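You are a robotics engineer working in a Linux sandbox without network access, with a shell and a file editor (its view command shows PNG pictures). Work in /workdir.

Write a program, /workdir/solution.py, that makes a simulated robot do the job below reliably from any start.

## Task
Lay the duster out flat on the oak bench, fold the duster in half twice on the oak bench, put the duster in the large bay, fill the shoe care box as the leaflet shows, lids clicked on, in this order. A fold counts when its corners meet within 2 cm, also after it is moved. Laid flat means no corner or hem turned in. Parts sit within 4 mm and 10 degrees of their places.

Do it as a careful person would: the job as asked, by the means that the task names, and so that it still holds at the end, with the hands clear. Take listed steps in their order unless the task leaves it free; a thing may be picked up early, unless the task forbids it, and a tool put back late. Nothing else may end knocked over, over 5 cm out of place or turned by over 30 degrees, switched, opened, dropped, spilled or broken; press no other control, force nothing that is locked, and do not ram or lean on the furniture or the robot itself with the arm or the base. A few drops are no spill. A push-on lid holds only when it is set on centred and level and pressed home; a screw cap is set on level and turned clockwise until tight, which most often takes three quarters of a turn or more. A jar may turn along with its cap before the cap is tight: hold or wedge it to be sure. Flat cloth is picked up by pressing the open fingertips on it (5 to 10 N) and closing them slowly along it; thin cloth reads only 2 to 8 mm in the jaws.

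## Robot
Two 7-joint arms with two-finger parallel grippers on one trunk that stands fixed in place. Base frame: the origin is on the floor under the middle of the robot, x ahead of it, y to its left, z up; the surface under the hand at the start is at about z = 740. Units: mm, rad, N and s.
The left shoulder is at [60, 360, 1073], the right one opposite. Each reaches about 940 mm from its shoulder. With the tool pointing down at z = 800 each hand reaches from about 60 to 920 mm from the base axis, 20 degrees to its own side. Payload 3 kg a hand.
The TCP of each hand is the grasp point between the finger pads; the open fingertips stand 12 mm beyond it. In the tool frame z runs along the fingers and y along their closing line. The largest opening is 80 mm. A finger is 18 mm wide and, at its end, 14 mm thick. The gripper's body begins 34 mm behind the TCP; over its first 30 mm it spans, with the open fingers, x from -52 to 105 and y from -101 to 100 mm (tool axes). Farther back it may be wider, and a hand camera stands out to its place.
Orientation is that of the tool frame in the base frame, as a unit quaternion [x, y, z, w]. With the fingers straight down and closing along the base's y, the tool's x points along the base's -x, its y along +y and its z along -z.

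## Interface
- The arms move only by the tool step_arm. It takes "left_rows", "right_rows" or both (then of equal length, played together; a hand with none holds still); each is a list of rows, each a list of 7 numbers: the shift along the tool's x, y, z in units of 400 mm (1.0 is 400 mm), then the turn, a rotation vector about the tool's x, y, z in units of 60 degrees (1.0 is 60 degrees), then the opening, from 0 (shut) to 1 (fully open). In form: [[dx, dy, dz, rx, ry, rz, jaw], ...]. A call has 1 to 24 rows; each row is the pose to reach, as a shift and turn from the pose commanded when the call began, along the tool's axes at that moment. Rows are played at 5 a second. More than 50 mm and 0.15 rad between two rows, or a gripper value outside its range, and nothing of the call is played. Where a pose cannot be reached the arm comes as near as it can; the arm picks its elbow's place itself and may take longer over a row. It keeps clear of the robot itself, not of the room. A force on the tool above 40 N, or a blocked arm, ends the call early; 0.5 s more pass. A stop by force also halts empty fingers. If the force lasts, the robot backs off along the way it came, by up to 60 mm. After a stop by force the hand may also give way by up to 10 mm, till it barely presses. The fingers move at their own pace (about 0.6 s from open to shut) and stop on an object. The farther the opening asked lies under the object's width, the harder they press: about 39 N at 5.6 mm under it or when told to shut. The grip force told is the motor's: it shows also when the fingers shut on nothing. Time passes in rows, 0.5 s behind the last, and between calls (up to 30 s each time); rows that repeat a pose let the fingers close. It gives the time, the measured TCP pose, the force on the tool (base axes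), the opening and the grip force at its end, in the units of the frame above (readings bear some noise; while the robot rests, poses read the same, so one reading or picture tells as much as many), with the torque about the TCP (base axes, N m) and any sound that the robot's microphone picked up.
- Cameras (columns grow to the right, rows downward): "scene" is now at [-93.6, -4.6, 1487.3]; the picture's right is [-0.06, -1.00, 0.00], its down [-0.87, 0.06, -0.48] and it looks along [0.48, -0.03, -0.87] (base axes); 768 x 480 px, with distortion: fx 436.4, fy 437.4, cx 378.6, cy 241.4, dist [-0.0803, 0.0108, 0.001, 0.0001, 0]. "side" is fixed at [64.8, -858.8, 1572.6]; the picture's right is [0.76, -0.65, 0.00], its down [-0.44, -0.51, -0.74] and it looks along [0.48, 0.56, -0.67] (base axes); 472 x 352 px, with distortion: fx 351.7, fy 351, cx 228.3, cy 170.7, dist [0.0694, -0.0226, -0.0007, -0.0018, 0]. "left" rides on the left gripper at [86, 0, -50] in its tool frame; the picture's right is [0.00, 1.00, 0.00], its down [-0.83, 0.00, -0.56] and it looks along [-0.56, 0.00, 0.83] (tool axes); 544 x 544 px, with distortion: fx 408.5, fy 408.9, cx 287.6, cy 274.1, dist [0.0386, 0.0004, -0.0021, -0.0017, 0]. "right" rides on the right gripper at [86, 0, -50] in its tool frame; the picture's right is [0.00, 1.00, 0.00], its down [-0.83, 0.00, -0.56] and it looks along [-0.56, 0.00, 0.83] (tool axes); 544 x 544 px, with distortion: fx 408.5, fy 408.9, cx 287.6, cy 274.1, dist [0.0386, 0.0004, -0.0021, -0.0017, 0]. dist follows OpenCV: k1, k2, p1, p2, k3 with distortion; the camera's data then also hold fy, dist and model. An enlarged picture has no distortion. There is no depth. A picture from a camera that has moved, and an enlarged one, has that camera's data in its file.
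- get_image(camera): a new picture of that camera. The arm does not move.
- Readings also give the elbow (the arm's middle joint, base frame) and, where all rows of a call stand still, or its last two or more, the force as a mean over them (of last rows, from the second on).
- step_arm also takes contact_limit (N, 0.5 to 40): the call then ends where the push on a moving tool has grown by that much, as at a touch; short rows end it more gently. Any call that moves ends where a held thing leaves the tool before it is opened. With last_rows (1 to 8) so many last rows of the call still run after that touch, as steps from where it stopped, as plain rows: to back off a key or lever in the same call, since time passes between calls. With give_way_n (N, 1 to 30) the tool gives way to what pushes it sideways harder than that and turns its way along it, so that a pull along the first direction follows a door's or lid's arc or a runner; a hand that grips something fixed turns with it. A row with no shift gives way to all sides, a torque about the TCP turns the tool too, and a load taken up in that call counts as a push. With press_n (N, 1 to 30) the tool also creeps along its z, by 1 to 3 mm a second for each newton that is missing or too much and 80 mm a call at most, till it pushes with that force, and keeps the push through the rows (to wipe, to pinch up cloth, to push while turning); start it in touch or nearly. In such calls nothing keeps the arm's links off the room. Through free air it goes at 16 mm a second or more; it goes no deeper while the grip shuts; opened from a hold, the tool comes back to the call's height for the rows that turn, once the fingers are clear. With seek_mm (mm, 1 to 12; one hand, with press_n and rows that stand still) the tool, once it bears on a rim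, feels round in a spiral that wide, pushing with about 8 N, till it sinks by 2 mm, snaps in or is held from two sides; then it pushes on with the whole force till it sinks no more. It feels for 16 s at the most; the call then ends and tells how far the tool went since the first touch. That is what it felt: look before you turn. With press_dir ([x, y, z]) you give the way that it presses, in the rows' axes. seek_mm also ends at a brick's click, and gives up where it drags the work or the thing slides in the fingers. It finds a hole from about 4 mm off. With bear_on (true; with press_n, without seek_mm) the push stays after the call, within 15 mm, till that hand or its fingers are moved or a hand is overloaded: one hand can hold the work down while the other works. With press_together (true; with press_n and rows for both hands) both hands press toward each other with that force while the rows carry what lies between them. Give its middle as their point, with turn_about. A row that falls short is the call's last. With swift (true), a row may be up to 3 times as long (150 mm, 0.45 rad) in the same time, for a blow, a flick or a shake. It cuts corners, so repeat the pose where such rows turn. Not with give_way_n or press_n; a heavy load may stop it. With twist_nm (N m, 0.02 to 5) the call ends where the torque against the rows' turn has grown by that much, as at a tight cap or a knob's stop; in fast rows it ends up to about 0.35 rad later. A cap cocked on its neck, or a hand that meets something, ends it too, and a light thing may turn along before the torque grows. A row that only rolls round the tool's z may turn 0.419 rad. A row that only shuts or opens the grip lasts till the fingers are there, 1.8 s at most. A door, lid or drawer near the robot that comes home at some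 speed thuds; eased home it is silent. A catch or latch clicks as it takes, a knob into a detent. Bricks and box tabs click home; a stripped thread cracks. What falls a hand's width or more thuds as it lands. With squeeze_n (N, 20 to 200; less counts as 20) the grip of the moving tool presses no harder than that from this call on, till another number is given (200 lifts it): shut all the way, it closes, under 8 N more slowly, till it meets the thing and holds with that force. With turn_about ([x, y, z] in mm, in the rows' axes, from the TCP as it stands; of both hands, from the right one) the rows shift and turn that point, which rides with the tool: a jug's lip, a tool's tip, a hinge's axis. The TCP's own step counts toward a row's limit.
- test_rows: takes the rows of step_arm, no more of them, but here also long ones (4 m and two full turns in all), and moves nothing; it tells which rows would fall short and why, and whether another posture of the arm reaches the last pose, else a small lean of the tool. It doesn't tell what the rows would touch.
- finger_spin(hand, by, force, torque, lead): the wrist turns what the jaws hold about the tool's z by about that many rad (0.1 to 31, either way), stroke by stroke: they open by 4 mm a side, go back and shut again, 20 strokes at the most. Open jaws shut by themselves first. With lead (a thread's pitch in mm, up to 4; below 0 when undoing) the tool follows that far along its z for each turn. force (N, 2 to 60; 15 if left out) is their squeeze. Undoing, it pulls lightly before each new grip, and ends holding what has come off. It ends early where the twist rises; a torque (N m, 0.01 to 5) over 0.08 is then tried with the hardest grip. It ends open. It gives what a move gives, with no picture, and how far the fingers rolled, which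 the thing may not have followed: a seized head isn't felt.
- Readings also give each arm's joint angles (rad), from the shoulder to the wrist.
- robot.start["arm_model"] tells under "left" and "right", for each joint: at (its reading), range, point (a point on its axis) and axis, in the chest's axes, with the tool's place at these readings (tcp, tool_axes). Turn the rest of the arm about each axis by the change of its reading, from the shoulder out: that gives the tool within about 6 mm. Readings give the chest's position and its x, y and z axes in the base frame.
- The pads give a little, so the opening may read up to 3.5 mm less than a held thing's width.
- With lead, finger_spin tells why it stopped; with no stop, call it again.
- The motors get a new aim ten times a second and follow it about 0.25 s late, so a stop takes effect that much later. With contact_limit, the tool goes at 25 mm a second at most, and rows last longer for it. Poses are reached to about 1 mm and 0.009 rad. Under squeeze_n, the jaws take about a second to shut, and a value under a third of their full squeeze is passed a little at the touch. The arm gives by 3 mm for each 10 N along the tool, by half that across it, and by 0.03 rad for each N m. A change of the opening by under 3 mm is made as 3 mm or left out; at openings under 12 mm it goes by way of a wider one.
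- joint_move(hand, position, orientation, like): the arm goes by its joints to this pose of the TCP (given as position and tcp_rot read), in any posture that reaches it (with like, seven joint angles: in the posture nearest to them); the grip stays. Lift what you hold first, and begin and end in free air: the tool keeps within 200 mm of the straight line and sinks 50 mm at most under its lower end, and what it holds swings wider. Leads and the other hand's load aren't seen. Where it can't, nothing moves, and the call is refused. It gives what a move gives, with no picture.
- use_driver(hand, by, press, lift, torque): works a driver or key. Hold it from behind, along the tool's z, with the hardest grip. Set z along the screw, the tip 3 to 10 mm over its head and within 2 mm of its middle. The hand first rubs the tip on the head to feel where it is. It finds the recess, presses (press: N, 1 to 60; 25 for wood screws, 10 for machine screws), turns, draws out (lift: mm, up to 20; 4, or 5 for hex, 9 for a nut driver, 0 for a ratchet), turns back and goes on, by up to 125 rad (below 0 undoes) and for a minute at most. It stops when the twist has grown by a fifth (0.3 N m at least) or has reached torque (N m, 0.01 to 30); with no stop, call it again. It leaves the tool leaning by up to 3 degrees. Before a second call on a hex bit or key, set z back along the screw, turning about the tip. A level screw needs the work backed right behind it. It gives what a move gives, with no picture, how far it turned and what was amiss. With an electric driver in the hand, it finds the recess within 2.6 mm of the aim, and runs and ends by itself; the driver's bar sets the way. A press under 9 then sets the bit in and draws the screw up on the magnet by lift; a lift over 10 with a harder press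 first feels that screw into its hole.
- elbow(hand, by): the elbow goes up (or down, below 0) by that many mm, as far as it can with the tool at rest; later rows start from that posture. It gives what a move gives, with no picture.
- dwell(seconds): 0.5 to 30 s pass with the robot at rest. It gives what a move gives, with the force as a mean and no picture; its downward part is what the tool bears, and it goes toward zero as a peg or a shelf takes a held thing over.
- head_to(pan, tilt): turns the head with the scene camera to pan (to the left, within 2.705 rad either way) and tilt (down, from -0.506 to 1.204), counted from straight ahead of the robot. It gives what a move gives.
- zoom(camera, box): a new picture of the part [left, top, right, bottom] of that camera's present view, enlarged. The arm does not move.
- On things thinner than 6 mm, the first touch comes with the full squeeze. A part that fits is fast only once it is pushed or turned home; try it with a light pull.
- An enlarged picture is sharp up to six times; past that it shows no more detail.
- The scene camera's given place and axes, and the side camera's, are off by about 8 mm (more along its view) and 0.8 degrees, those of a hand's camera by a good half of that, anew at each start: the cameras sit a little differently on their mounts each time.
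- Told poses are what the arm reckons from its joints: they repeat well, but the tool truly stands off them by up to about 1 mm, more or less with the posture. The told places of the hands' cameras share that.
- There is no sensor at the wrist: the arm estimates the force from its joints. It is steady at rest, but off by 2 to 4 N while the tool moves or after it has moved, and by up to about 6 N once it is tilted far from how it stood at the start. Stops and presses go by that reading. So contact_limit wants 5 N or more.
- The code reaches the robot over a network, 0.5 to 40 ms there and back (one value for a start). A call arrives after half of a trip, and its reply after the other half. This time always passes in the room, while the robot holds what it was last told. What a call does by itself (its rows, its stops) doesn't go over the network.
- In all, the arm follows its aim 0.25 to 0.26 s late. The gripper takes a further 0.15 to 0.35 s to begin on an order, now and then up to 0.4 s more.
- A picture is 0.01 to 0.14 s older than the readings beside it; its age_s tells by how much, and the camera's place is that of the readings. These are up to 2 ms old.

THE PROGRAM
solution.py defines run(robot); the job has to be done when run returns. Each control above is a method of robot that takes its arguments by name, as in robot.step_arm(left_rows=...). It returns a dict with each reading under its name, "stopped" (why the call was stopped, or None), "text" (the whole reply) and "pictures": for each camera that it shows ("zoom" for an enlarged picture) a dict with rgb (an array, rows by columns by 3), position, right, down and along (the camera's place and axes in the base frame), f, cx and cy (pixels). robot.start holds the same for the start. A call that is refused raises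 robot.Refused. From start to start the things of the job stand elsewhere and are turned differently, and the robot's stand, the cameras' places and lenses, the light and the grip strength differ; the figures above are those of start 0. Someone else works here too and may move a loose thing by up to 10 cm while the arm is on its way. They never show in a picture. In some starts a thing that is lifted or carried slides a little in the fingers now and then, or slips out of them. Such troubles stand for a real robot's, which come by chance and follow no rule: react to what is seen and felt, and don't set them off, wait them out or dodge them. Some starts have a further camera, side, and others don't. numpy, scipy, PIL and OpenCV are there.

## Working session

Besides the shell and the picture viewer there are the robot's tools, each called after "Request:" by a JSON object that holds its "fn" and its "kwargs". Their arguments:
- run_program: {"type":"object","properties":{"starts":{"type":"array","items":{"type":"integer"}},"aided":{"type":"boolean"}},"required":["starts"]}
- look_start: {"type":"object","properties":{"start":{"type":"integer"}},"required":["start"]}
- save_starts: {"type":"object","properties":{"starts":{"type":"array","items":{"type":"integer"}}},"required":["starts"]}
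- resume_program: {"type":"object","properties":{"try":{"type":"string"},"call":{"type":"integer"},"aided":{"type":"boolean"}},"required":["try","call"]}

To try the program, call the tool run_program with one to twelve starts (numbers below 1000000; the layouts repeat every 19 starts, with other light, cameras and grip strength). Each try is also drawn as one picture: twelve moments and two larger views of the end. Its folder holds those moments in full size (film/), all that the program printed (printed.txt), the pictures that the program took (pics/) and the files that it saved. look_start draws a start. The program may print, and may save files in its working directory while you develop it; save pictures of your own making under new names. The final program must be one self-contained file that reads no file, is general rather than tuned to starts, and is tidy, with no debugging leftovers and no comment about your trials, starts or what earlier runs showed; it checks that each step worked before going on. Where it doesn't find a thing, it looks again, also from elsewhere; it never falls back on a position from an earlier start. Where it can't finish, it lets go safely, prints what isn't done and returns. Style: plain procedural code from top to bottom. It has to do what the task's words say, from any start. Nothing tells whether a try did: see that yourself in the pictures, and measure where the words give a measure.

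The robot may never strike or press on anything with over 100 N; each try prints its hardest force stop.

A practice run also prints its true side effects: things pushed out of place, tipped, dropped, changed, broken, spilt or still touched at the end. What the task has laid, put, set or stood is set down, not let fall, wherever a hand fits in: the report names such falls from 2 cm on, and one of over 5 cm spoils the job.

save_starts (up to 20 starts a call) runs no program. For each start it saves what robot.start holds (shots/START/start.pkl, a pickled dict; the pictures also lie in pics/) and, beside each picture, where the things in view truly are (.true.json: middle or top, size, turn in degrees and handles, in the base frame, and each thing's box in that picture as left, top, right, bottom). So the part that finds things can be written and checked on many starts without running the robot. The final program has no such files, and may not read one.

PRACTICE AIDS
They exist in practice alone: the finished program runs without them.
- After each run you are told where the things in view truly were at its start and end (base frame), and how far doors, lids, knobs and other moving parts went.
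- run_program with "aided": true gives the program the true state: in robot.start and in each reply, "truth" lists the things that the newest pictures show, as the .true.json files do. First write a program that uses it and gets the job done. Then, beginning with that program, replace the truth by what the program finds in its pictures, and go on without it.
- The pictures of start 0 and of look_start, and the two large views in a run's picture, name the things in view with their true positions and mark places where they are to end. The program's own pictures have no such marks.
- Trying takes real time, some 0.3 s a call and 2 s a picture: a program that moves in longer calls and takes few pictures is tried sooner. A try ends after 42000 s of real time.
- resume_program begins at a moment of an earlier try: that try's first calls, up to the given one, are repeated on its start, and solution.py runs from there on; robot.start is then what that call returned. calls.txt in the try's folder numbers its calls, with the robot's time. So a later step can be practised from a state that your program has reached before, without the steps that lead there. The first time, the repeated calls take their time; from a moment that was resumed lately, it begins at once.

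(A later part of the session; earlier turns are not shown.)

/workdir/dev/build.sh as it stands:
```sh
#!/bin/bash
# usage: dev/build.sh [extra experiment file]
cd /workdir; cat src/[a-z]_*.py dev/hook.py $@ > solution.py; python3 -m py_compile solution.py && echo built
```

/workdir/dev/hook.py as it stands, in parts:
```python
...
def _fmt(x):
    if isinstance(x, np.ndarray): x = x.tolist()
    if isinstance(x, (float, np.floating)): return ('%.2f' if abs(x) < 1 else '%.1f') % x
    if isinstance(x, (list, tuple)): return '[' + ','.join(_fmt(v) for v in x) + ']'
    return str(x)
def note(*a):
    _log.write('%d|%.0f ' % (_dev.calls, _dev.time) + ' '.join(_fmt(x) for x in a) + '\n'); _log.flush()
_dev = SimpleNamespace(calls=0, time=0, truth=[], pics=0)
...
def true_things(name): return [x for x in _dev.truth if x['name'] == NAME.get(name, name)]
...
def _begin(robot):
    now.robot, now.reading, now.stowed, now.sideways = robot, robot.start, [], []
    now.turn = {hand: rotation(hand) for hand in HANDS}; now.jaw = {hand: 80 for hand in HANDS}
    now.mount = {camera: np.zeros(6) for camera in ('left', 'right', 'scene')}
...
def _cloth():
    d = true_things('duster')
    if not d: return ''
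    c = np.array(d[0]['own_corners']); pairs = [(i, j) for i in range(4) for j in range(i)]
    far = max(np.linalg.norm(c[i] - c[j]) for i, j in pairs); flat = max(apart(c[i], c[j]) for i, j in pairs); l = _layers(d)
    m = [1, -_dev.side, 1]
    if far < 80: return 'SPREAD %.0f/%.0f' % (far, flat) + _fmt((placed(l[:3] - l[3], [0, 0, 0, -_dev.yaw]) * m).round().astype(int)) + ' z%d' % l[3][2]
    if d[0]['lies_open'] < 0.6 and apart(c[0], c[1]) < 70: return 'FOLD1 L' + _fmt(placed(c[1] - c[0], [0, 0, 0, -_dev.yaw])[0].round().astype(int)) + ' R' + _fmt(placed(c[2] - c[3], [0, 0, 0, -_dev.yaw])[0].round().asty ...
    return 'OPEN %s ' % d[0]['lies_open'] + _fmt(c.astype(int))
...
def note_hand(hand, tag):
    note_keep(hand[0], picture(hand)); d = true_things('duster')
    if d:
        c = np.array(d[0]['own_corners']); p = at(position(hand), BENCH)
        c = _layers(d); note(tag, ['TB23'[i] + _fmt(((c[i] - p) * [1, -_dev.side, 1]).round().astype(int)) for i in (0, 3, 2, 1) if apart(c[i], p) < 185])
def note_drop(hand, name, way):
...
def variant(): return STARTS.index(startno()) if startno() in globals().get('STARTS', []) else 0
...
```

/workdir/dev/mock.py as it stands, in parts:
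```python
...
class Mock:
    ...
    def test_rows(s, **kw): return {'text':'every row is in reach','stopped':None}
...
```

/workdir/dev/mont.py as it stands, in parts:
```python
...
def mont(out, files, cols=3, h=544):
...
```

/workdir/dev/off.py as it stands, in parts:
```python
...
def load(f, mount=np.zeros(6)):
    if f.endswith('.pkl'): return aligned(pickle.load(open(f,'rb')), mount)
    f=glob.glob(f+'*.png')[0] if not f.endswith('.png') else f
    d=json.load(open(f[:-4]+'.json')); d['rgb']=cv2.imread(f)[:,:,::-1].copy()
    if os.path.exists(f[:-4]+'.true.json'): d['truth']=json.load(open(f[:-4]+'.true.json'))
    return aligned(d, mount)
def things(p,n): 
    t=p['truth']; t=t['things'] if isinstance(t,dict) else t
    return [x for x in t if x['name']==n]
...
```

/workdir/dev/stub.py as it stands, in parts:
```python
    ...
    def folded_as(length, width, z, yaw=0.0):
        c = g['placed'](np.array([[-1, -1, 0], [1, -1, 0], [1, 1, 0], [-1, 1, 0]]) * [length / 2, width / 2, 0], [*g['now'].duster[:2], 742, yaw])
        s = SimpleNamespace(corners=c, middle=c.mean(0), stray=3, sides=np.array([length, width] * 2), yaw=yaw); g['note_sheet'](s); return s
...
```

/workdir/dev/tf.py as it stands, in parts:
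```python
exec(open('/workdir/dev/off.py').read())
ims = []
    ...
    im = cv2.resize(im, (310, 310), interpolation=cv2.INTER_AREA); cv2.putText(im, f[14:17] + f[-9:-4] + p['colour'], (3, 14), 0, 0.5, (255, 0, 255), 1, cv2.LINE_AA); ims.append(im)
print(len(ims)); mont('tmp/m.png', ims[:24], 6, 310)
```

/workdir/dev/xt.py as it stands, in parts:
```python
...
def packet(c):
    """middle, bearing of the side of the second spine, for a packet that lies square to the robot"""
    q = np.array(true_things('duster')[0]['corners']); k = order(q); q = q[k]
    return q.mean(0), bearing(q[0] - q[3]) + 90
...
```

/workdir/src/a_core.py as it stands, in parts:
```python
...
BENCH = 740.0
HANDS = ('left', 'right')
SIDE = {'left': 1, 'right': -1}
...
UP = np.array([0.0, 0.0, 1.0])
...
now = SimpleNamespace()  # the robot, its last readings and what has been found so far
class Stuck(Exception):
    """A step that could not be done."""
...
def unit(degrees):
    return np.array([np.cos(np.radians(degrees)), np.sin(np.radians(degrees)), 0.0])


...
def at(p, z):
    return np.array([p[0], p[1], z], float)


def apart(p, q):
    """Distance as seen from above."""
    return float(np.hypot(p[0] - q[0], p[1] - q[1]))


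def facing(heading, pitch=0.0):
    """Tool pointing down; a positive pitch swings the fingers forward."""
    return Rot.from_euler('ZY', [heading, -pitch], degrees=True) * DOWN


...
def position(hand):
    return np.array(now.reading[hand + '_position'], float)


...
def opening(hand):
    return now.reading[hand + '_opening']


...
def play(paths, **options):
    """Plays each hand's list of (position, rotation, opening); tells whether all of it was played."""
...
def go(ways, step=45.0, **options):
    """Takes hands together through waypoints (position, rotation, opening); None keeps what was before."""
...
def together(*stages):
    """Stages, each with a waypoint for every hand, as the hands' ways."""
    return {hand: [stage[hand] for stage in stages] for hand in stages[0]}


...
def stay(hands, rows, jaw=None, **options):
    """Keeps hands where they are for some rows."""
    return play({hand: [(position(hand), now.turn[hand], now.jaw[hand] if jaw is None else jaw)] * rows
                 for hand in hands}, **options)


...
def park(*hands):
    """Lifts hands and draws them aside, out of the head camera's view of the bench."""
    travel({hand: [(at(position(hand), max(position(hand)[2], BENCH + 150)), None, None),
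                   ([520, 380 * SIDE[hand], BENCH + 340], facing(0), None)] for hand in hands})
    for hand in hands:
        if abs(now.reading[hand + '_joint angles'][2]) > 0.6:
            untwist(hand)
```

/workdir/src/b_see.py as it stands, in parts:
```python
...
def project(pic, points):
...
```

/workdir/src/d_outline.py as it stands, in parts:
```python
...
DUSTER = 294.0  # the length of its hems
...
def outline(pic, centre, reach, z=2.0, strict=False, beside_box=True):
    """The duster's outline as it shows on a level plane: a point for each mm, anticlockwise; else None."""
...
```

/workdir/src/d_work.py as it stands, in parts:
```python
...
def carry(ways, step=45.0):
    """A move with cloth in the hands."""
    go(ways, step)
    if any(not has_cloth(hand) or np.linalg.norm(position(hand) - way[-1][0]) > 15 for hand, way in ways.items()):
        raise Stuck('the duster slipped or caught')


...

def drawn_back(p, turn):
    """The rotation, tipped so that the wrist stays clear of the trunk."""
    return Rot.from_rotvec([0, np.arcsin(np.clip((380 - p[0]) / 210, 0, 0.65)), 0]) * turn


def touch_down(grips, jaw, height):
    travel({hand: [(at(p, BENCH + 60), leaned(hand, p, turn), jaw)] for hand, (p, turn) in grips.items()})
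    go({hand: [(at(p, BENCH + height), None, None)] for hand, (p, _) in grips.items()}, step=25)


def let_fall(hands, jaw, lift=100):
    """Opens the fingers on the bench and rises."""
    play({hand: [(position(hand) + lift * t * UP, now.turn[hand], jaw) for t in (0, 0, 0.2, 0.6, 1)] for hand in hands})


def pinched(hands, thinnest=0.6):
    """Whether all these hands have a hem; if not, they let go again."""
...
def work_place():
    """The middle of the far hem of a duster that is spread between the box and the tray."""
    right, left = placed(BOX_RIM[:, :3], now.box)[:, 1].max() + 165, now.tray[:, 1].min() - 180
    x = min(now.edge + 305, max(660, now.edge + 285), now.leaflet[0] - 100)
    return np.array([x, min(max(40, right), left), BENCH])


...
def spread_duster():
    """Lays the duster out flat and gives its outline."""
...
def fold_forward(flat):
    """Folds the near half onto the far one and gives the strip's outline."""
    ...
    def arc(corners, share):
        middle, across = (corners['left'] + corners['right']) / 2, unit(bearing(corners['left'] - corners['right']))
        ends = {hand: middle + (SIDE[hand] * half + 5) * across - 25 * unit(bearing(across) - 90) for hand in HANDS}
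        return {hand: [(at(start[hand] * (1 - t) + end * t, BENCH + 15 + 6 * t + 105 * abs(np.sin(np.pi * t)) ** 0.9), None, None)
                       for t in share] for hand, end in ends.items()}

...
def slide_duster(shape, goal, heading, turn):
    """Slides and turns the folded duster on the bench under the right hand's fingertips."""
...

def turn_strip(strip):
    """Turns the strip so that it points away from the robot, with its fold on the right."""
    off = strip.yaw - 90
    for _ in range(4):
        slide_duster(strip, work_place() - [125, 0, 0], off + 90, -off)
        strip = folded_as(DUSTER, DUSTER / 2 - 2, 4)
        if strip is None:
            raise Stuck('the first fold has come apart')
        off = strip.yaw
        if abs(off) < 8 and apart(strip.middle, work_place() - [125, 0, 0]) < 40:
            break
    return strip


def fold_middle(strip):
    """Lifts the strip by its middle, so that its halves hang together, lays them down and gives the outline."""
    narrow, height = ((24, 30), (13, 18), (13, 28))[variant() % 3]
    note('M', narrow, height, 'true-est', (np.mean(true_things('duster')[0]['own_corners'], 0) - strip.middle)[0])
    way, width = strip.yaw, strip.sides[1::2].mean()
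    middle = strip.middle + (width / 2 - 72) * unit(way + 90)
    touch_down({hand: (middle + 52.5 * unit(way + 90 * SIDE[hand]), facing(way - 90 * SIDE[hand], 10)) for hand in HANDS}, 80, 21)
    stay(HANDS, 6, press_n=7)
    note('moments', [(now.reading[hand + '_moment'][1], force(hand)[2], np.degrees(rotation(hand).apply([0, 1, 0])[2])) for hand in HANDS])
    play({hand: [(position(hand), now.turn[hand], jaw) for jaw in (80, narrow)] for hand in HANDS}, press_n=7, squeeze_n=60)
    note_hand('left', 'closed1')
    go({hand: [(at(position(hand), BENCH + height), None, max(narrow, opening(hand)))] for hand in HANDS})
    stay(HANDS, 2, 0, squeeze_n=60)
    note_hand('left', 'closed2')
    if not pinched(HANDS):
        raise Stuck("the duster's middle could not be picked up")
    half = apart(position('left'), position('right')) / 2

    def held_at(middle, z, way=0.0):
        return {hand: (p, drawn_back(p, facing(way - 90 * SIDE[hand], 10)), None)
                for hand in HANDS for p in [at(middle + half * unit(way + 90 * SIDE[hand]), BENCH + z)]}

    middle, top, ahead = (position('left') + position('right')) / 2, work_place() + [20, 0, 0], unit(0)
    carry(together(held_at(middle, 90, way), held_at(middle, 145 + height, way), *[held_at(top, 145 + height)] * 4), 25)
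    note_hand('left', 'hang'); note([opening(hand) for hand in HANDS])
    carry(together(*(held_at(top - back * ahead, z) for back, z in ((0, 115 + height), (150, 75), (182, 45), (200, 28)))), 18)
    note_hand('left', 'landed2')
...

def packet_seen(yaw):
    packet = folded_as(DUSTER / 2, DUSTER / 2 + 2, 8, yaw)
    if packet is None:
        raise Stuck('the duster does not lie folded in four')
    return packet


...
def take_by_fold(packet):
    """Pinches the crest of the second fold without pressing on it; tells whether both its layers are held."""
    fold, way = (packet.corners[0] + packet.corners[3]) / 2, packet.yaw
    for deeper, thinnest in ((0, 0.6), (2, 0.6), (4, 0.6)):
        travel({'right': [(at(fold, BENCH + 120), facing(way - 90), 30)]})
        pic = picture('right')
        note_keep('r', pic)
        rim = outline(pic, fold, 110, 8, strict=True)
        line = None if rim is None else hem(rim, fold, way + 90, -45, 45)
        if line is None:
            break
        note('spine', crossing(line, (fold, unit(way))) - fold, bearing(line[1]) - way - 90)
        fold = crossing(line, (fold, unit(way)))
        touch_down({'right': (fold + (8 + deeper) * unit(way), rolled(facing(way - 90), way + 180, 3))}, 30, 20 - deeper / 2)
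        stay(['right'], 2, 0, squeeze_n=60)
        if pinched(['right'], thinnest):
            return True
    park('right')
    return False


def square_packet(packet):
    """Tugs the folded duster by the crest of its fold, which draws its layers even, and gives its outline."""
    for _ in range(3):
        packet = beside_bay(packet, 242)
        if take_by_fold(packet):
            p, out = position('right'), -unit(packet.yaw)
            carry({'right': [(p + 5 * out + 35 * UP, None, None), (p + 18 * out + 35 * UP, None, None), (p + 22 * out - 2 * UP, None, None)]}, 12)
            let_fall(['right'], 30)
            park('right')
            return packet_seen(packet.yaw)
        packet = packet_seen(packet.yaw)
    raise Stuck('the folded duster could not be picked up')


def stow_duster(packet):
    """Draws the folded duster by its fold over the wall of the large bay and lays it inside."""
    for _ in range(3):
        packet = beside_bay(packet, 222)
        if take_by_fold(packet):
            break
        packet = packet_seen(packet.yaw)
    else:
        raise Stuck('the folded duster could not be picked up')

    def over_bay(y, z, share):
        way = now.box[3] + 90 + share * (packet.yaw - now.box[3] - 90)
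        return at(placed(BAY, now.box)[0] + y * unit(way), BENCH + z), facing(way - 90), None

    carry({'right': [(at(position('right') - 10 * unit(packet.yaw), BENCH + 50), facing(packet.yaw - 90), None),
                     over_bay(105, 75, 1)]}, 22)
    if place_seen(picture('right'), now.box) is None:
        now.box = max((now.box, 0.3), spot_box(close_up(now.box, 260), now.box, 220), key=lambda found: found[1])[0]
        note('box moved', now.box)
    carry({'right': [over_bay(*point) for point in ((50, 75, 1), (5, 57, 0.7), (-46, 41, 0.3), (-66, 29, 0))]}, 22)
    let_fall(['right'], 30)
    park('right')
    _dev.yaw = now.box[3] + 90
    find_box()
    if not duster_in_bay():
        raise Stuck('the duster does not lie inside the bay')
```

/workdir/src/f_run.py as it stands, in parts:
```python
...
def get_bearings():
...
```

```bash
cd /workdir; cat > tmp/z.py <<'E'
exec(open('/workdir/dev/off.py').read())
ims = []
for k in (266, 267, 270, 273, 277, 278):
    fs = sorted(glob.glob(f'runs/056_start{k}/my_*s.pkl'))
    fs = [f for f in fs if (lambda t: t and 0.3 < t[0]['lies_open'] < 0.6 and np.linalg.norm(np.subtract(t[0]['own_corners'][1], t[0]['own_corners'][2])) > 200)(things(load(f), 'duster'))]
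    for f in (fs[0], fs[-1]):
        p = load(f); t = things(p, 'duster')[0]; c = np.array(t['own_corners'])
        uv = project(p, c); s = int(np.linalg.norm(project(p, c[1] + [0, 90, 0]) - uv[1]))
        im = cv2.getRectSubPix(p['rgb'][:, :, ::-1].copy(), (s, s), tuple(map(float, uv[1])))
        im = cv2.resize(im, (380, 380), interpolation=cv2.INTER_CUBIC)
        for i in (0, 1): cv2.circle(im, tuple(((uv[i] - uv[1]) * 380 / s + 190).astype(int).tolist()), 3, (255, 255 * i, 0), 1)
        cv2.putText(im, str(k), (3, 14), 0, 0.5, (255, 255, 0), 1, cv2.LINE_AA); ims.append(im)
mont('tmp/m.png', ims, 4, 380)
E
python3 tmp/z.py
```

```text
(no output)
```

View /workdir/tmp/m.png

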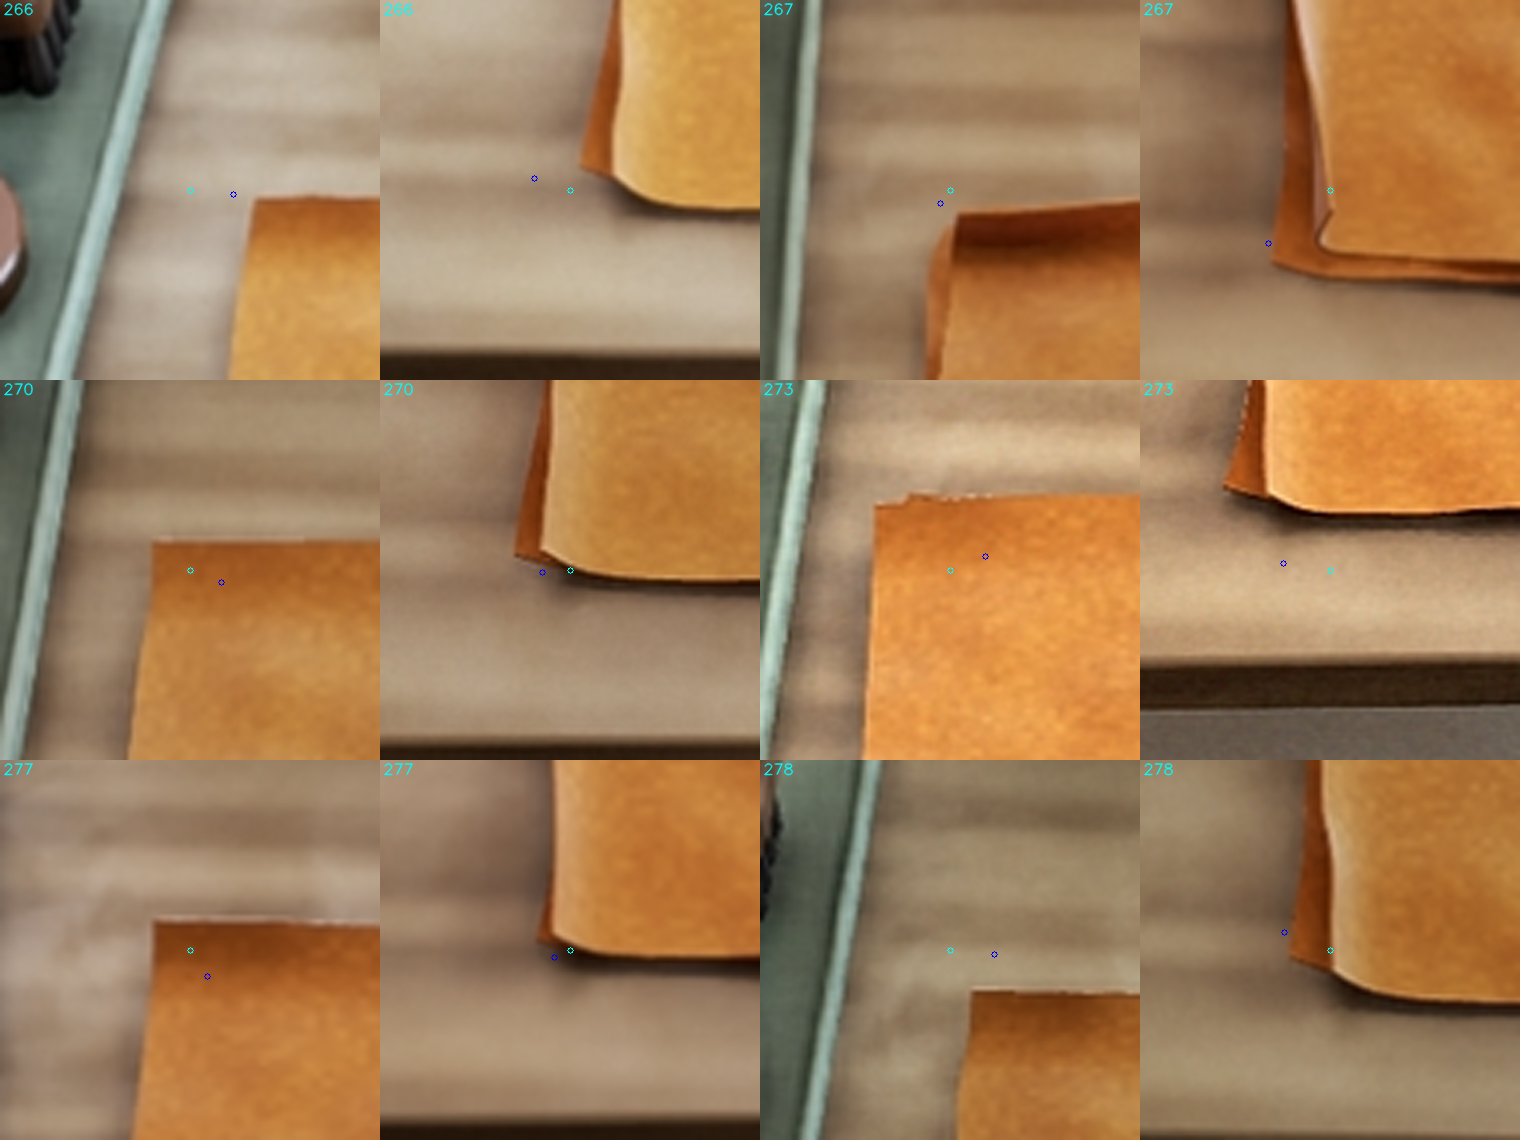

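```bash
cd /workdir; for k in 266 267 268 270 273 277 278; do echo "== $k"; sed -n '/OPEN 0.9\|OPEN 1/,/FOLD1/p' runs/056_start$k/log.txt | cut -d' ' -f2- | cut -c1-170 | grep -v "TEXT" | head -12; done
```

```text
== 266
OPEN 1.0 [[583,147,741],[291,144,741],[290,-149,748],[580,-139,741]] [[294,292,293,295],5,0]
corner left [290.5,147.4,742.0] true-est [c1[1,-3,-1]]
corner right [287.4,-145.5,742.0] true-est [c2[3,-3,6]]
pinched [[left,[303.0,131.6,753.7],2.3],[right,[299.1,-130.0,754.0],1.8]]
corner left [570.1,153.0,742.0] true-est [c0[0,-3,-1]]
guess left [-5.1,-1.9,0.00]
corner right [563.4,-134.6,742.0] true-est [c3[1,-1,-1]]
guess right [1.6,-6.1,0.00]
untwisted left [-0.02,-0.27,-0.02,2.3,-0.01,1.1,-0.04]
FOLD1 L[-9,8,12] R[8,3,0][741,741] [[138,296,152,296],13,0]
== 267
OPEN 0.99 [[671,40,741],[381,35,741],[383,-259,748],[676,-244,741]] [[298,296,292,297],6,1]
corner left [377.7,37.1,742.0] true-est [c1[3,-2,-1]]
corner right [383.3,-257.9,742.0] true-est [c2[0,-1,6]]
pinched [[left,[390.9,21.4,754.2],2.4],[right,[395.7,-242.3,754.2],1.8]]
corner left [654.4,45.4,742.0] true-est [c0[1,-4,-1]]
guess left [-2.2,0.24,0.00]
corner right [662.7,-247.0,742.0] true-est [c3[-3,1,-1]]
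guess right [-2.1,-3.7,0.00]
FOLD1 L[-14,-3,19] R[6,-6,1][741,741] [[134,291,152,297],7,1]
== 268
OPEN 0.99 [[678,183,741],[389,178,741],[389,-115,746],[679,-102,741]] [[297,294,290,295],6,1]
corner left [385.2,180.7,742.0] true-est [c1[4,-3,-1]]
corner right [388.8,-112.3,742.0] true-est [c2[0,-3,4]]
pinched [[left,[399.0,165.1,753.7],2.5],[right,[403.2,-97.8,755.5],5.5]]
corner left [665.2,189.0,742.0] true-est [c0[2,-4,-1]]
guess left [-6.8,-0.25,0.00]
corner right [665.8,-99.4,742.0] true-est [c3[-2,-2,-1]]
guess right [1.8,-5.7,0.00]
untwisted left [-0.02,-0.27,-0.02,2.3,-0.01,1.1,-0.04]
FOLD1 L[-9,3,12] R[8,3,0][741,741] [[143,290,156,301],9,-1]
== 270
OPEN 0.98 [[630,160,741],[339,164,741],[332,-130,747],[625,-125,741]] [[297,296,291,297],6,-1]
corner left [335.9,168.1,742.0] true-est [c1[3,-4,-1]]
corner right [331.9,-127.3,742.0] true-est [c2[0,-3,5]]
pinched [[left,[348.4,151.9,754.0],2.3],[right,[345.5,-111.3,754.7],6.6]]
corner left [614.5,170.8,742.0] true-est [c0[2,-4,-1]]
guess left [-5.4,-3.3,0.00]
corner right [613.0,-121.6,742.0] true-est [c3[-1,1,-1]]
guess right [-4.4,-7.4,0.00]
untwisted left [-0.02,-0.27,-0.02,2.4,-0.00,1.1,-0.04]
FOLD1 L[-8,5,13] R[6,2,0][741,741] [[139,298,155,299],7,2]
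== 273
OPEN 0.99 [[572,155,747],[281,143,741],[286,-150,748],[578,-132,741]] [[299,298,292,295],9,2]
corner left [277.9,145.8,742.0] true-est [c1[3,-3,-1]]
corner right [286.4,-148.5,742.0] true-est [c2[0,-2,6]]
pinched [[left,[290.1,131.1,754.2],2.3],[right,[298.5,-134.1,754.5],1.9]]
corner left [557.5,161.0,742.0] true-est [c0[2,-2,2]]
guess left [-5.5,-2.8,0.00]
corner right [566.0,-131.2,742.0] true-est [c3[-3,2,-1]]
guess right [-0.17,-8.3,0.00]
FOLD1 L[-12,7,9] R[3,5,3][744,741] [[145,300,149,299],6,3]
== 277
OPEN 0.99 [[573,90,744],[281,85,741],[282,-209,748],[574,-196,741]] [[297,297,294,296],7,1]
corner left [276.5,88.2,742.0] true-est [c1[5,-3,-1]]
corner right [282.1,-206.1,742.0] true-est [c2[0,-3,6]]
pinched [[left,[288.8,73.7,754.1],2.4],[right,[294.8,-191.8,753.9],2.0]]
corner left [555.1,91.8,742.0] true-est [c0[3,-4,1]]
guess left [-2.3,3.8,0.00]
corner right [559.0,-198.2,742.0] true-est [c3[-3,-1,-1]]
guess right [-0.29,-2.8,0.00]
untwisted right [-0.02,-0.27,-0.02,2.3,-0.01,1.1,-0.04]
FOLD1 L[-3,3,13] R[9,2,2][741,741] [[136,292,154,299],4,0]
== 278
OPEN 1.0 [[579,23,741],[289,26,741],[283,-268,747],[574,-260,741]] [[295,296,293,296],5,0]
corner left [288.1,27.1,742.0] true-est [c1[1,-1,-1]]
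corner right [281.4,-266.0,742.0] true-est [c2[2,-2,5]]
pinched [[left,[300.1,11.5,753.8],2.3],[right,[295.0,-250.9,753.9],2.0]]
corner left [569.3,29.6,742.0] true-est [c0[0,-3,-1]]
guess left [-6.4,0.19,0.00]
corner right [559.6,-257.4,742.0] true-est [c3[0,-1,-1]]
guess right [-1.1,-9.1,0.00]
untwisted right [-0.02,-0.27,-0.02,2.3,-0.01,1.1,-0.03]
FOLD1 L[-9,10,12] R[9,4,1][741,741] [[138,299,151,299],6,0]
```

```bash
cd /workdir; python3 dev/pics.py 400 4 056_266:5~9 056_270:5~9 056_277:5~9
```

```text
(no output)
```

View /workdir/tmp/m.png

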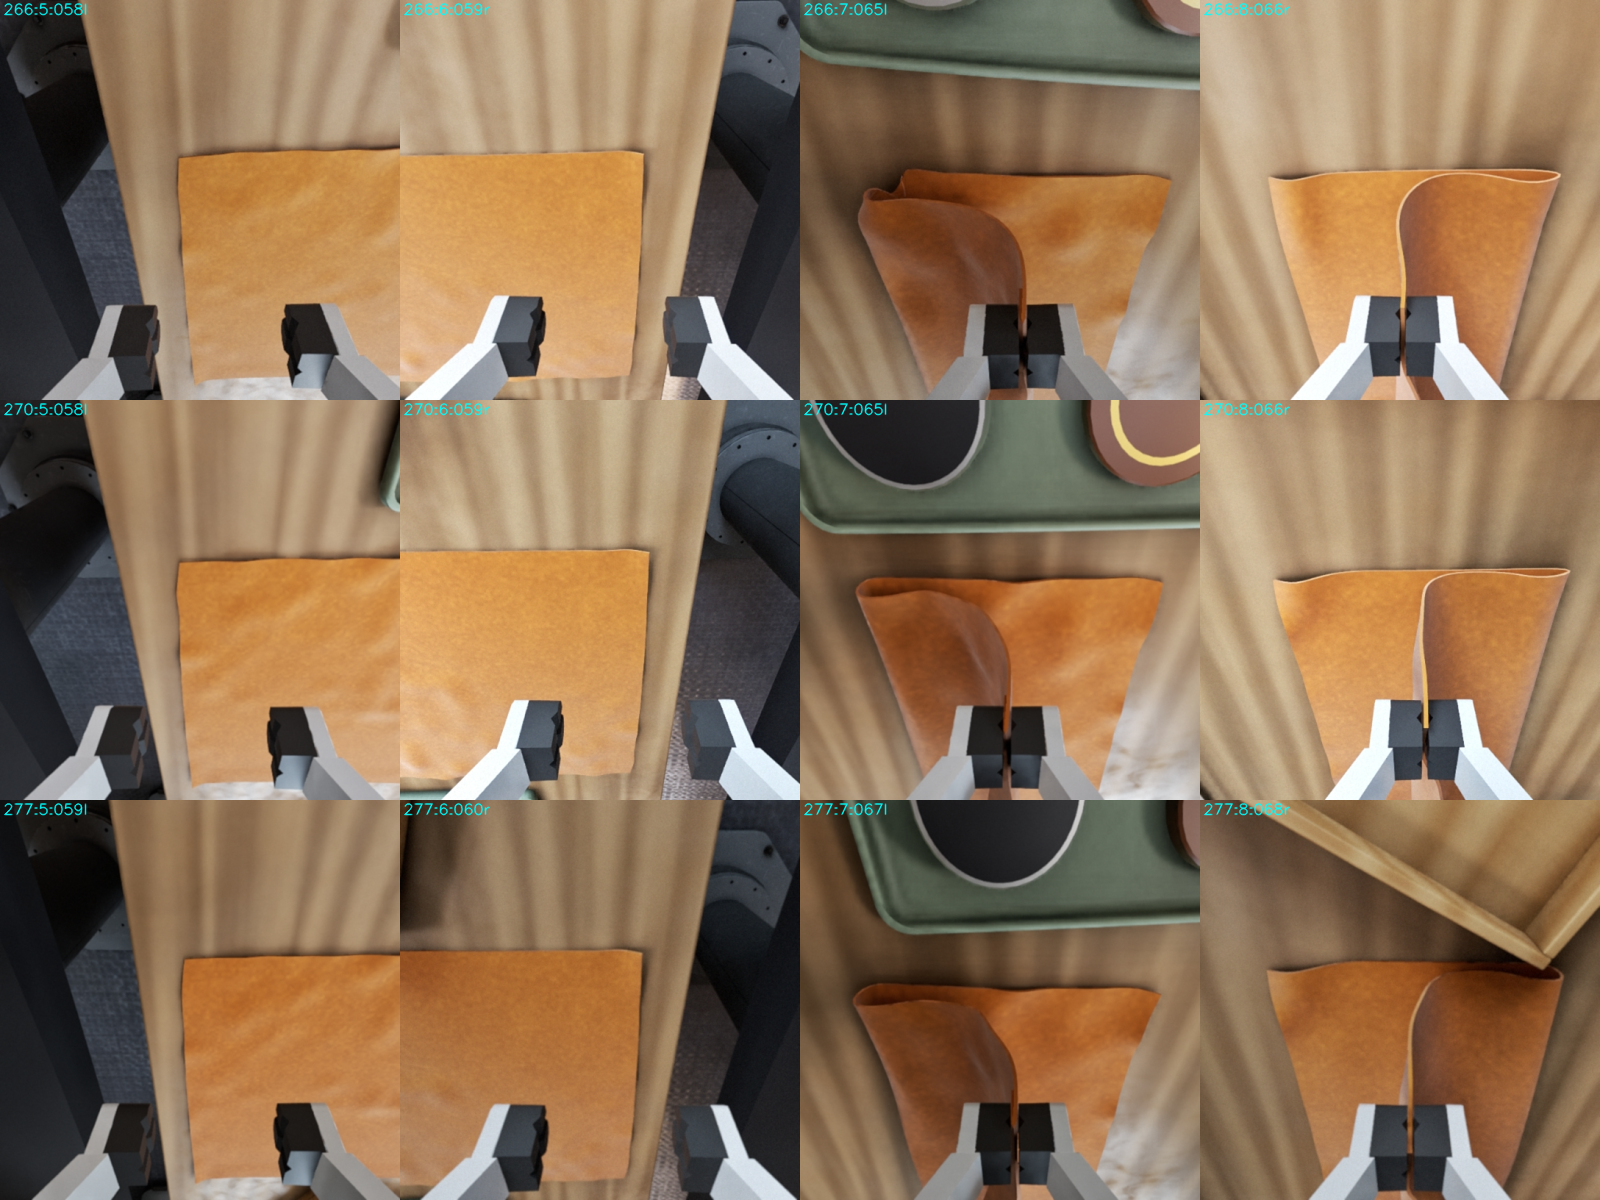

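```bash
cd /workdir; cp dev/y1.py dev/y_cloth.py; cat > dev/y1.py <<'E'
STARTS = [0]
def main(robot):
    _begin(robot)
    def pose(hand, x, y, z, extra, pitch, half=52.5):
        p = np.array([x, y + half * SIDE[hand], BENCH + z])
        lean = np.arcsin(np.clip((380 - x) / 210, 0, 0.65)) + np.radians(extra) * np.clip((450 - x) / 100, 0, 1)
        return p, Rot.from_rotvec([0, lean, 0]) * facing(-90 * SIDE[hand], pitch)
    park(*HANDS)
    for y in (-90, -20, 40, 110):
        ok = go({hand: [(*pose(hand, 480, y, 260, 0, 10), 0)] for hand in HANDS})
        note('y', y, ok)
        for extra, pitch in ((0, 10), (-15, 10), (12, 10), (0, 22)):
            way = [(440, 200), (400, 180), (360, 180), (320, 180), (290, 180), (260, 180), (240, 180), (225, 180), (210, 180), (210, 140), (225, 100), (260, 80), (300, 70), (350, 60), (400, 30)]
            rows = {}
            for hand in HANDS:
                back = now.turn[hand].inv()
                rows[hand + '_rows'] = [[*(back.apply(p - position(hand)) / 400).tolist(), *((back * turn).as_rotvec() / np.radians(60)).tolist(), 0.0] for x, z in way for p, turn in [pose(hand, x, y, z, extra, pitch)]]
            note(extra, pitch, robot.test_rows(**rows)['text'].replace('\n', ' / ')[:420])
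E
dev/build.sh dev/y1.py; grep -h "work_place\|OPEN 0.9\|OPEN 1" runs/056_start*/log.txt | cut -c1-90 | head -14
```

```text
built
56|72 OPEN 1.0 [[583,147,741],[291,144,741],[290,-149,748],[580,-139,741]] [[294,292,293,2
56|72 OPEN 0.99 [[671,40,741],[381,35,741],[383,-259,748],[676,-244,741]] [[298,296,292,29
56|74 OPEN 0.99 [[678,183,741],[389,178,741],[389,-115,746],[679,-102,741]] [[297,294,290,
56|72 OPEN 0.99 [[679,135,741],[389,129,741],[394,-165,750],[682,-148,741]] [[299,291,292,
56|71 OPEN 0.98 [[630,160,741],[339,164,741],[332,-130,747],[625,-125,741]] [[297,296,291,
56|72 OPEN 0.99 [[630,181,741],[339,179,741],[339,-115,747],[629,-105,741]] [[293,292,291,
56|72 OPEN 0.99 [[576,184,741],[286,179,741],[289,-115,748],[579,-100,741]] [[296,295,291,
57|74 OPEN 0.99 [[572,155,747],[281,143,741],[286,-150,748],[578,-132,741]] [[299,298,292,
56|72 OPEN 0.98 [[640,185,741],[347,191,741],[340,-102,748],[631,-100,741]] [[300,294,292,
57|72 OPEN 0.99 [[573,90,744],[281,85,741],[282,-209,748],[574,-196,741]] [[297,297,294,29
57|74 OPEN 1.0 [[579,23,741],[289,26,741],[283,-268,747],[574,-260,741]] [[295,296,293,296
55|76 OPEN 0.99 [[711,177,741],[419,172,741],[418,-120,747],[709,-110,741]] [[296,296,292,
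```

Request:
{"fn": "run_program", "kwargs": {"starts": [0], "aided": true}}

```text
start 0: the program ran to its end; ended at 9 s after 21 calls; force stops 0; side effects: none; picture: runs/057_start0/film.png
truly, at the start (base frame, mm): duster middle [439.0, -38.0, 758.0], its own corners [[504.0, -127.0, 757.0], [449.0, -74.0, 741.0], [364.0, -21.0, 741.0], [402.0, -136.0, 746.0]], 27% lying open; oak bench top [645.0, -62.0, 740.0], turned -90.0 degrees; large bay top [488.0, -406.0, 748.0], turned -96.0 degrees; shoe care box middle [550.0, -412.0, 758.0], turned -96.0 degrees; polish tin middle [471.0, 247.0, 755.0], turned -94.0 degrees; polish tin middle [482.0, 397.0, 755.0], turned -94.0 degrees; polish tin middle [476.0, 322.0, 755.0], turned -94.0 degrees; polish dauber middle [692.0, 326.0, 790.0], turned -94.0 degrees; polish dauber middle [697.0, 386.0, 790.0], turned -94.0 degrees; shining brush middle [631.0, 270.0, 763.0], turned -94.0 degrees; polish lid middle [561.0, 316.0, 750.0], turned -94.0 degrees; polish lid middle [555.0, 241.0, 750.0], turned -94.0 degrees; polish lid middle [567.0, 390.0, 750.0], turned -94.0 degrees; polish tray middle [576.0, 315.0, 756.0], turned -94.0 degrees; shoe care leaflet middle [775.0, -62.0, 873.0], turned -90.0 degrees
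truly, at the end (base frame, mm): duster middle [439.0, -38.0, 758.0], its own corners [[504.0, -127.0, 757.0], [449.0, -74.0, 741.0], [364.0, -21.0, 741.0], [402.0, -136.0, 746.0]], 27% lying open; oak bench top [645.0, -62.0, 740.0], turned -90.0 degrees; large bay top [488.0, -406.0, 748.0], turned -96.0 degrees; shoe care box middle [550.0, -412.0, 758.0], turned -96.0 degrees; polish tin middle [471.0, 247.0, 755.0], turned -94.0 degrees; polish tin middle [482.0, 397.0, 755.0], turned -94.0 degrees; polish tin middle [476.0, 322.0, 755.0], turned -94.0 degrees; polish dauber middle [692.0, 326.0, 790.0], turned -94.0 degrees; polish dauber middle [697.0, 386.0, 790.0], turned -94.0 degrees; shining brush middle [631.0, 270.0, 763.0], turned -94.0 degrees; polish lid middle [561.0, 316.0, 750.0], turned -94.0 degrees; polish lid middle [555.0, 241.0, 750.0], turned -94.0 degrees; polish lid middle [567.0, 390.0, 750.0], turned -94.0 degrees; polish tray middle [576.0, 315.0, 756.0], turned -94.0 degrees; shoe care leaflet middle [775.0, -62.0, 873.0], turned -90.0 degrees
```

```bash
cd /workdir; cut -d' ' -f2- runs/057_start0/log.txt | cut -c1-400
```

```text
y -90 True
0 10 every row is in reach
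-15 10 left hand would fall short: row 14 (row 14: the arm would meet the other arm; short by 18.0 mm and 0.087 rad; another posture of the arm reaches the last pose)
12 10 every row is in reach
0 22 every row is in reach
y -20 True
0 10 every row is in reach
-15 10 every row is in reach
12 10 every row is in reach
0 22 every row is in reach
y 40 True
0 10 every row is in reach
-15 10 every row is in reach
12 10 every row is in reach
0 22 every row is in reach
y 110 True
0 10 every row is in reach
-15 10 left hand would fall short: row 13, 14 (row 13: the arm would meet the robot's body; short by 30.0 mm and 0.157 rad; another posture of the arm reaches the last pose)
12 10 every row is in reach
0 22 every row is in reach
END real 36.4
```

```bash
cd /workdir; cat src/d_outline.py | sed -n 95,165p
```

```text
    """An outline's points that may be corners, with the bearings of their hems and how far from square they are."""
    ahead, behind = np.roll(rim, -14, 0) - rim, rim - np.roll(rim, 14, 0)
    bend = np.degrees(np.arctan2(np.cross(behind, ahead)[:, 2], (behind * ahead).sum(1)))
    found = []
    for i in np.flatnonzero((bend > 50) & (bend == ndimage.maximum_filter1d(bend, 25, mode='wrap'))):
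        sides = [np.take(rim, i + way * np.arange(4, 26), 0, mode='wrap') for way in (1, -1)]
        lines = [line_through(side) for side in sides]
        angle = wrap(bearing(lines[1][1]) - bearing(lines[0][1]), 180)
        if 35 < angle < 135 and apart(crossing(*lines), rim[i]) < 7:
            crooked = sum(np.abs(np.cross(side - p, way)[:, 2]).mean() for side, (p, way) in zip(sides, lines))
            found.append(SimpleNamespace(
                at=crossing(*lines), hems=[bearing(way) for _, way in lines], inward=bearing(lines[0][1]) + angle / 2,
                flaw=abs(angle - 90) / 15 + 2 * crooked + apart(crossing(*lines), rim[i]) / 2))
    return found


def sheet(rim, yaw=0.0):
    """An outline as four straight sides, anticlockwise from the near right corner for one who faces along yaw.

    Gives the corners, the sides' lengths and how far the outline strays from them; None if it has no such sides.
    """
    middle, size, turn = cv2.minAreaRect(rim[:, :2].astype(np.float32))
    yaw = wrap(turn, yaw, 90)
    size = np.array(size[::-1] if round((yaw - turn) / 90) % 2 else size)
    rough = placed(np.c_[size / 2 * [[-1, -1], [1, -1], [1, 1], [-1, 1]], np.zeros(4)], [*middle, rim[0, 2], yaw])
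    lines = [hem(rim, rough[i], yaw + 90 * i, 0.12 * size[i % 2], 0.88 * size[i % 2]) for i in range(4)]
    if any(line is None for line in lines):
        return None
    corners = np.array([crossing(lines[i - 1], lines[i]) for i in range(4)])
    inside = np.min([np.cross(way, rim - p)[:, 2] for p, way in lines], axis=0)
    return SimpleNamespace(
        corners=corners, middle=corners.mean(0), stray=float(np.abs(inside).max()),
        sides=np.array([apart(corners[i], corners[i - 3]) for i in range(4)]),
        yaw=yaw + np.mean([wrap(bearing(way) - yaw - 90 * i) for i, (_, way) in enumerate(lines)]))


def look_at_duster(z=2.0):
    """A picture and the duster's outline in it, looked for where it was last and then all round."""
    for pic, reach in zip(views(now.duster, 240), (240, 330, 330)):
        rim = outline(pic, now.duster, reach, z)
        note_keep('s', pic)
        if rim is not None and np.abs(rim - now.duster)[:, :2].max() < reach - 4:
            now.duster = (rim.min(0) + rim.max(0)) / 2
            return pic, rim
    raise Stuck('the duster is not in sight')


def folded_as(length, width, z, yaw=0.0):
    """The duster's four sides if it lies on the bench as a rectangle of about this size and height; else None."""
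    look_at_bench()
    pic, rim = look_at_duster(z)
    for rim in (rim, outline(pic, now.duster, 240, z, strict=True)):
        shape = None if rim is None else sheet(rim, yaw)
        note_sheet(shape)
        if shape and np.abs(shape.sides - [length, width] * 2).max() < 3 + 4 * z and shape.stray < 5 + 2.5 * z:
            return shape
    return None


def duster_in_bay():
    """Whether the duster shows as a small square within the bay's walls."""
    bay = placed(BAY, now.box)[0]
    for pic in views(bay, 240):
        rim = outline(pic, bay, 220, 16, strict=True, beside_box=False)
        note_keep('s', pic)
        if rim is not None:
            rim = from_box(rim) - BAY
            note('bay', _cloth(), rim.min(0)[:2], rim.max(0)[:2])
            if (np.abs(rim[:, :2]) < [102, 108]).all() and np.ptp(rim[:, :2], axis=0).min() > 115:
                return True
    return False
```

```bash
cd /workdir; cp src/d_work.py dev/d_work_056.py.txt; python3 - <<'E'
import re
s = open('src/d_work.py').read()
a, b = s.index('def turn_strip'), s.index('def packet_seen')
s = s[:a] + '''def turn_strip(strip):
    """Turns the strip so that it points away from the robot, with its fold on the left."""
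    off, heading = strip.yaw + 90, 175
    for _ in range(4):
        slide_duster(strip, work_place() - [125, 0, 0], heading, -off)
        strip = folded_as(DUSTER, DUSTER / 2 - 2, 4)
        if strip is None:
            raise Stuck('the first fold has come apart')
        off, heading = strip.yaw, strip.yaw + 90
        if abs(off) < 8 and apart(strip.middle, work_place() - [125, 0, 0]) < 40:
            break
    return strip


def fold_middle(strip):
    """Lifts the strip by its middle, so that its halves hang together, and draws them over the bench's edge onto it."""
    trail = (0, 20)[variant() % 2]
    note('M', trail, 'true-est', (np.mean(true_things('duster')[0]['own_corners'], 0) - strip.middle)[0])
    way, width = strip.yaw, strip.sides[1::2].mean()
    middle = strip.middle + (width / 2 - 72) * unit(way - 90)
    touch_down({hand: (middle + 52.5 * unit(way + 90 * SIDE[hand]), facing(way - 90 * SIDE[hand], 10)) for hand in HANDS}, 80, 21)
    stay(HANDS, 6, press_n=7)
    play({hand: [(position(hand), now.turn[hand], jaw) for jaw in (80, 24)] for hand in HANDS}, press_n=7, squeeze_n=60)
    go({hand: [(at(position(hand), BENCH + 30), None, max(24, opening(hand)))] for hand in HANDS})
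    stay(HANDS, 2, 0, squeeze_n=60)
    note_hand('right', 'closed2')
    if not pinched(HANDS):
        raise Stuck("the duster's middle could not be picked up")
    half = apart(position('left'), position('right')) / 2
    x, y, _ = (position('left') + position('right')) / 2

    def held_at(x, z, way=0.0, least=0):
        return {hand: (p, drawn_back(p, facing(way - 90 * SIDE[hand], 10), least), None)
                for hand in HANDS for p in [at([x, y, 0] + half * unit(way + 90 * SIDE[hand]), BENCH + z)]}

    carry(together(held_at(x, 90, way), held_at(x, 175, way), held_at(now.edge - 35, 175, 0, trail)), 25)
    note_hand('right', 'hang'); note([opening(hand) for hand in HANDS])
    way = ((-35, 95), (0, 78), (60, 65), (125, 45), (160, 28))
    carry(together(*(held_at(now.edge + x, z, 0, trail) for x, z in way)), 18)
    note_hand('right', 'landed2')
    let_fall(HANDS, 36)
    go({hand: [(position(hand) + [0, 30 * SIDE[hand], 40], None, 80)] for hand in HANDS})
    park(*HANDS)
    now.duster = np.array([now.edge + 110, y, BENCH])
    return packet_seen(180)


''' + s[b:]
s = s.replace('''def drawn_back(p, turn):
    """The rotation, tipped so that the wrist stays clear of the trunk."""
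    return Rot.from_rotvec([0, np.arcsin(np.clip((380 - p[0]) / 210, 0, 0.65)), 0]) * turn''', '''def drawn_back(p, turn, least=0):
    """The rotation, tipped so that the wrist stays clear of the trunk."""
    return Rot.from_rotvec([0, max(np.radians(least), np.arcsin(np.clip((380 - p[0]) / 210, 0, 0.65))), 0]) * turn''')
s = s.replace('''    """Opens the fingers on the bench and rises."""
    play({hand: [(position(hand) + lift * t * UP, now.turn[hand], jaw) for t in (0, 0, 0.2, 0.6, 1)] for hand in hands})''', '''    """Opens the fingers on the bench and draws back."""
    play({hand: [(position(hand) - lift * t * now.turn[hand].apply(UP), now.turn[hand], jaw) for t in (0, 0, 0.2, 0.6, 1)]
          for hand in hands})''')
s = s.replace("((0, 0.6), (2, 0.6), (4, 0.6))", "((0, 2.7), (4, 2.7), (8, 0.6))")
s = s.replace("way + 180, 3))}, 30, 20 - deeper / 2)", "way + 180, 3))}, 30 + 2 * deeper, 20 - deeper / 4)")
a, b = s.index('def square_packet'), s.index('def stow_duster')
s = s[:a] + '''def square_packet(packet):
    """Draws the folded duster along the bench by the crest of its fold, which evens its layers; gives its outline."""
    if take_by_fold(packet):
        p, out = position('right'), -unit(packet.yaw)
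        carry({'right': [(at(p + x * out, BENCH + z), facing(packet.yaw - 90), None)
                         for x, z in ((10, 50), (42, 75), (75, 72), (110, 48), (140, 22))]}, 22)
        let_fall(['right'], 30)
        park('right')
        now.duster = now.duster + 140 * out
    return packet_seen(packet.yaw)


''' + s[b:]
s = s.replace("(SIDE[hand] * half + 5) * across", "(SIDE[hand] * half + 4) * across")
open('src/d_work.py', 'w').write(s)
h = open('dev/hook.py').read()
h = h.replace("_fmt(((c[i] - p) * [1, -_dev.side, 1]).round()", "_fmt(((c[i] - p) * [-1, 1, 1]).round()")
open('dev/hook.py', 'w').write(h)
E
cat > dev/y1.py <<'E'
STARTS = [285, 286, 287, 288, 289, 290, 291, 292, 294, 296, 297, 300]
def main(robot):
    try:
        _begin(robot); get_bearings()
        stow_duster(square_packet(fold_middle(turn_strip(fold_forward(spread_duster())))))
    except Stuck as e: note('PRINT Stopped', e)
E
dev/build.sh dev/y1.py; cat dev/stub.py | head -30; N=4 P=0.0 python3 dev/stub.py 049_start133 1 2>&1 | tail -5
```

```text
built
"""kinematic mock with the perception stubbed out: catches python errors and row-limit violations"""
exec(open('/workdir/dev/replay.py').read().split("os.makedirs('/tmp/mockrun'")[0])
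from types import SimpleNamespace
os.makedirs('/tmp/mockrun', exist_ok=True); os.chdir('/tmp/mockrun')
for start in sys.argv[2:]:
    os.environ['MOCK'] = start; m = Replay(sys.argv[1]); g = {}; exec(open('/workdir/solution.py').read(), g)
    rng = np.random.default_rng(int(start)); P = float(os.environ.get('P', 0)); bad = lambda: rng.random() < P
    def folded_as(length, width, z, yaw=0.0):
        c = g['placed'](np.array([[-1, -1, 0], [1, -1, 0], [1, 1, 0], [-1, 1, 0]]) * [length / 2, width / 2, 0], [*g['now'].duster[:2], 742, yaw])
        s = SimpleNamespace(corners=c, middle=c.mean(0), stray=3, sides=np.array([length, width] * 2), yaw=yaw); g['note_sheet'](s); return s
    g['folded_as'] = folded_as; g['corner_seen'] = lambda hand, p, *a: None if bad() else np.array(p); g['hem'] = lambda rim, p, way, *a: None if bad() else (p, g['unit'](way))
    def after(name, result):
        real = g[name]
        def f(*a, **k):
            try: r = real(*a, **k)
            except g['Stuck']: r = None
            return result(r, *a)
        g[name] = f
    after('outline', lambda r, *a: np.zeros((5, 3)) if r is None and len(a) > 3 and a[3] == 8 else r)
    after('part_seen', lambda r, pic, kind, pose, *a: None if bad() else np.array(pose, float))
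    after('place_seen', lambda r, pic, pose: None if bad() else np.array(pose, float))
    after('duster_in_bay', lambda r: True)
    g['find_box'] = g['look_at_bench'] = lambda: None; g['find_part'] = lambda name: 'dauber' in name[0] and abs(g['now'].parts[name][1]) < 200 and g['now'].parts.update({('fallen dauber', name[1]): np.r_[g['now'].parts.pop(name)[:2], 766, 200]})
    g['holds'] = lambda hand, kind: g['now'].jaw[hand] == 0 and not bad()
    rep = m.rep; m.rep = lambda *a: dict(rep(*a), text='snap' if g['now'].jaw['right'] == 0 and m.st['right_position'][2] < 780 and len(g['now'].stowed) in (3, 4, 5) and not bad() else '')
    g['run'](m); print(start, 'ok', round(m.st['time'], 1), g['_dev'].calls)
    print(''.join(l[:200].rstrip('\n') + '\n' for l in open('log.txt').readlines()[-int(os.environ.get('N', 12)):]))
126|158 spine [0.00,0.00,0.00] 0.00
129|161 pinched [[right,[505.0,-243.6,758.0],2.5]]
132|163 place 118 score 0.36 moved [-0.88,0.88,0.00,-0.57] true-est [0.45,0.57]
140|171 END real 11.9
```

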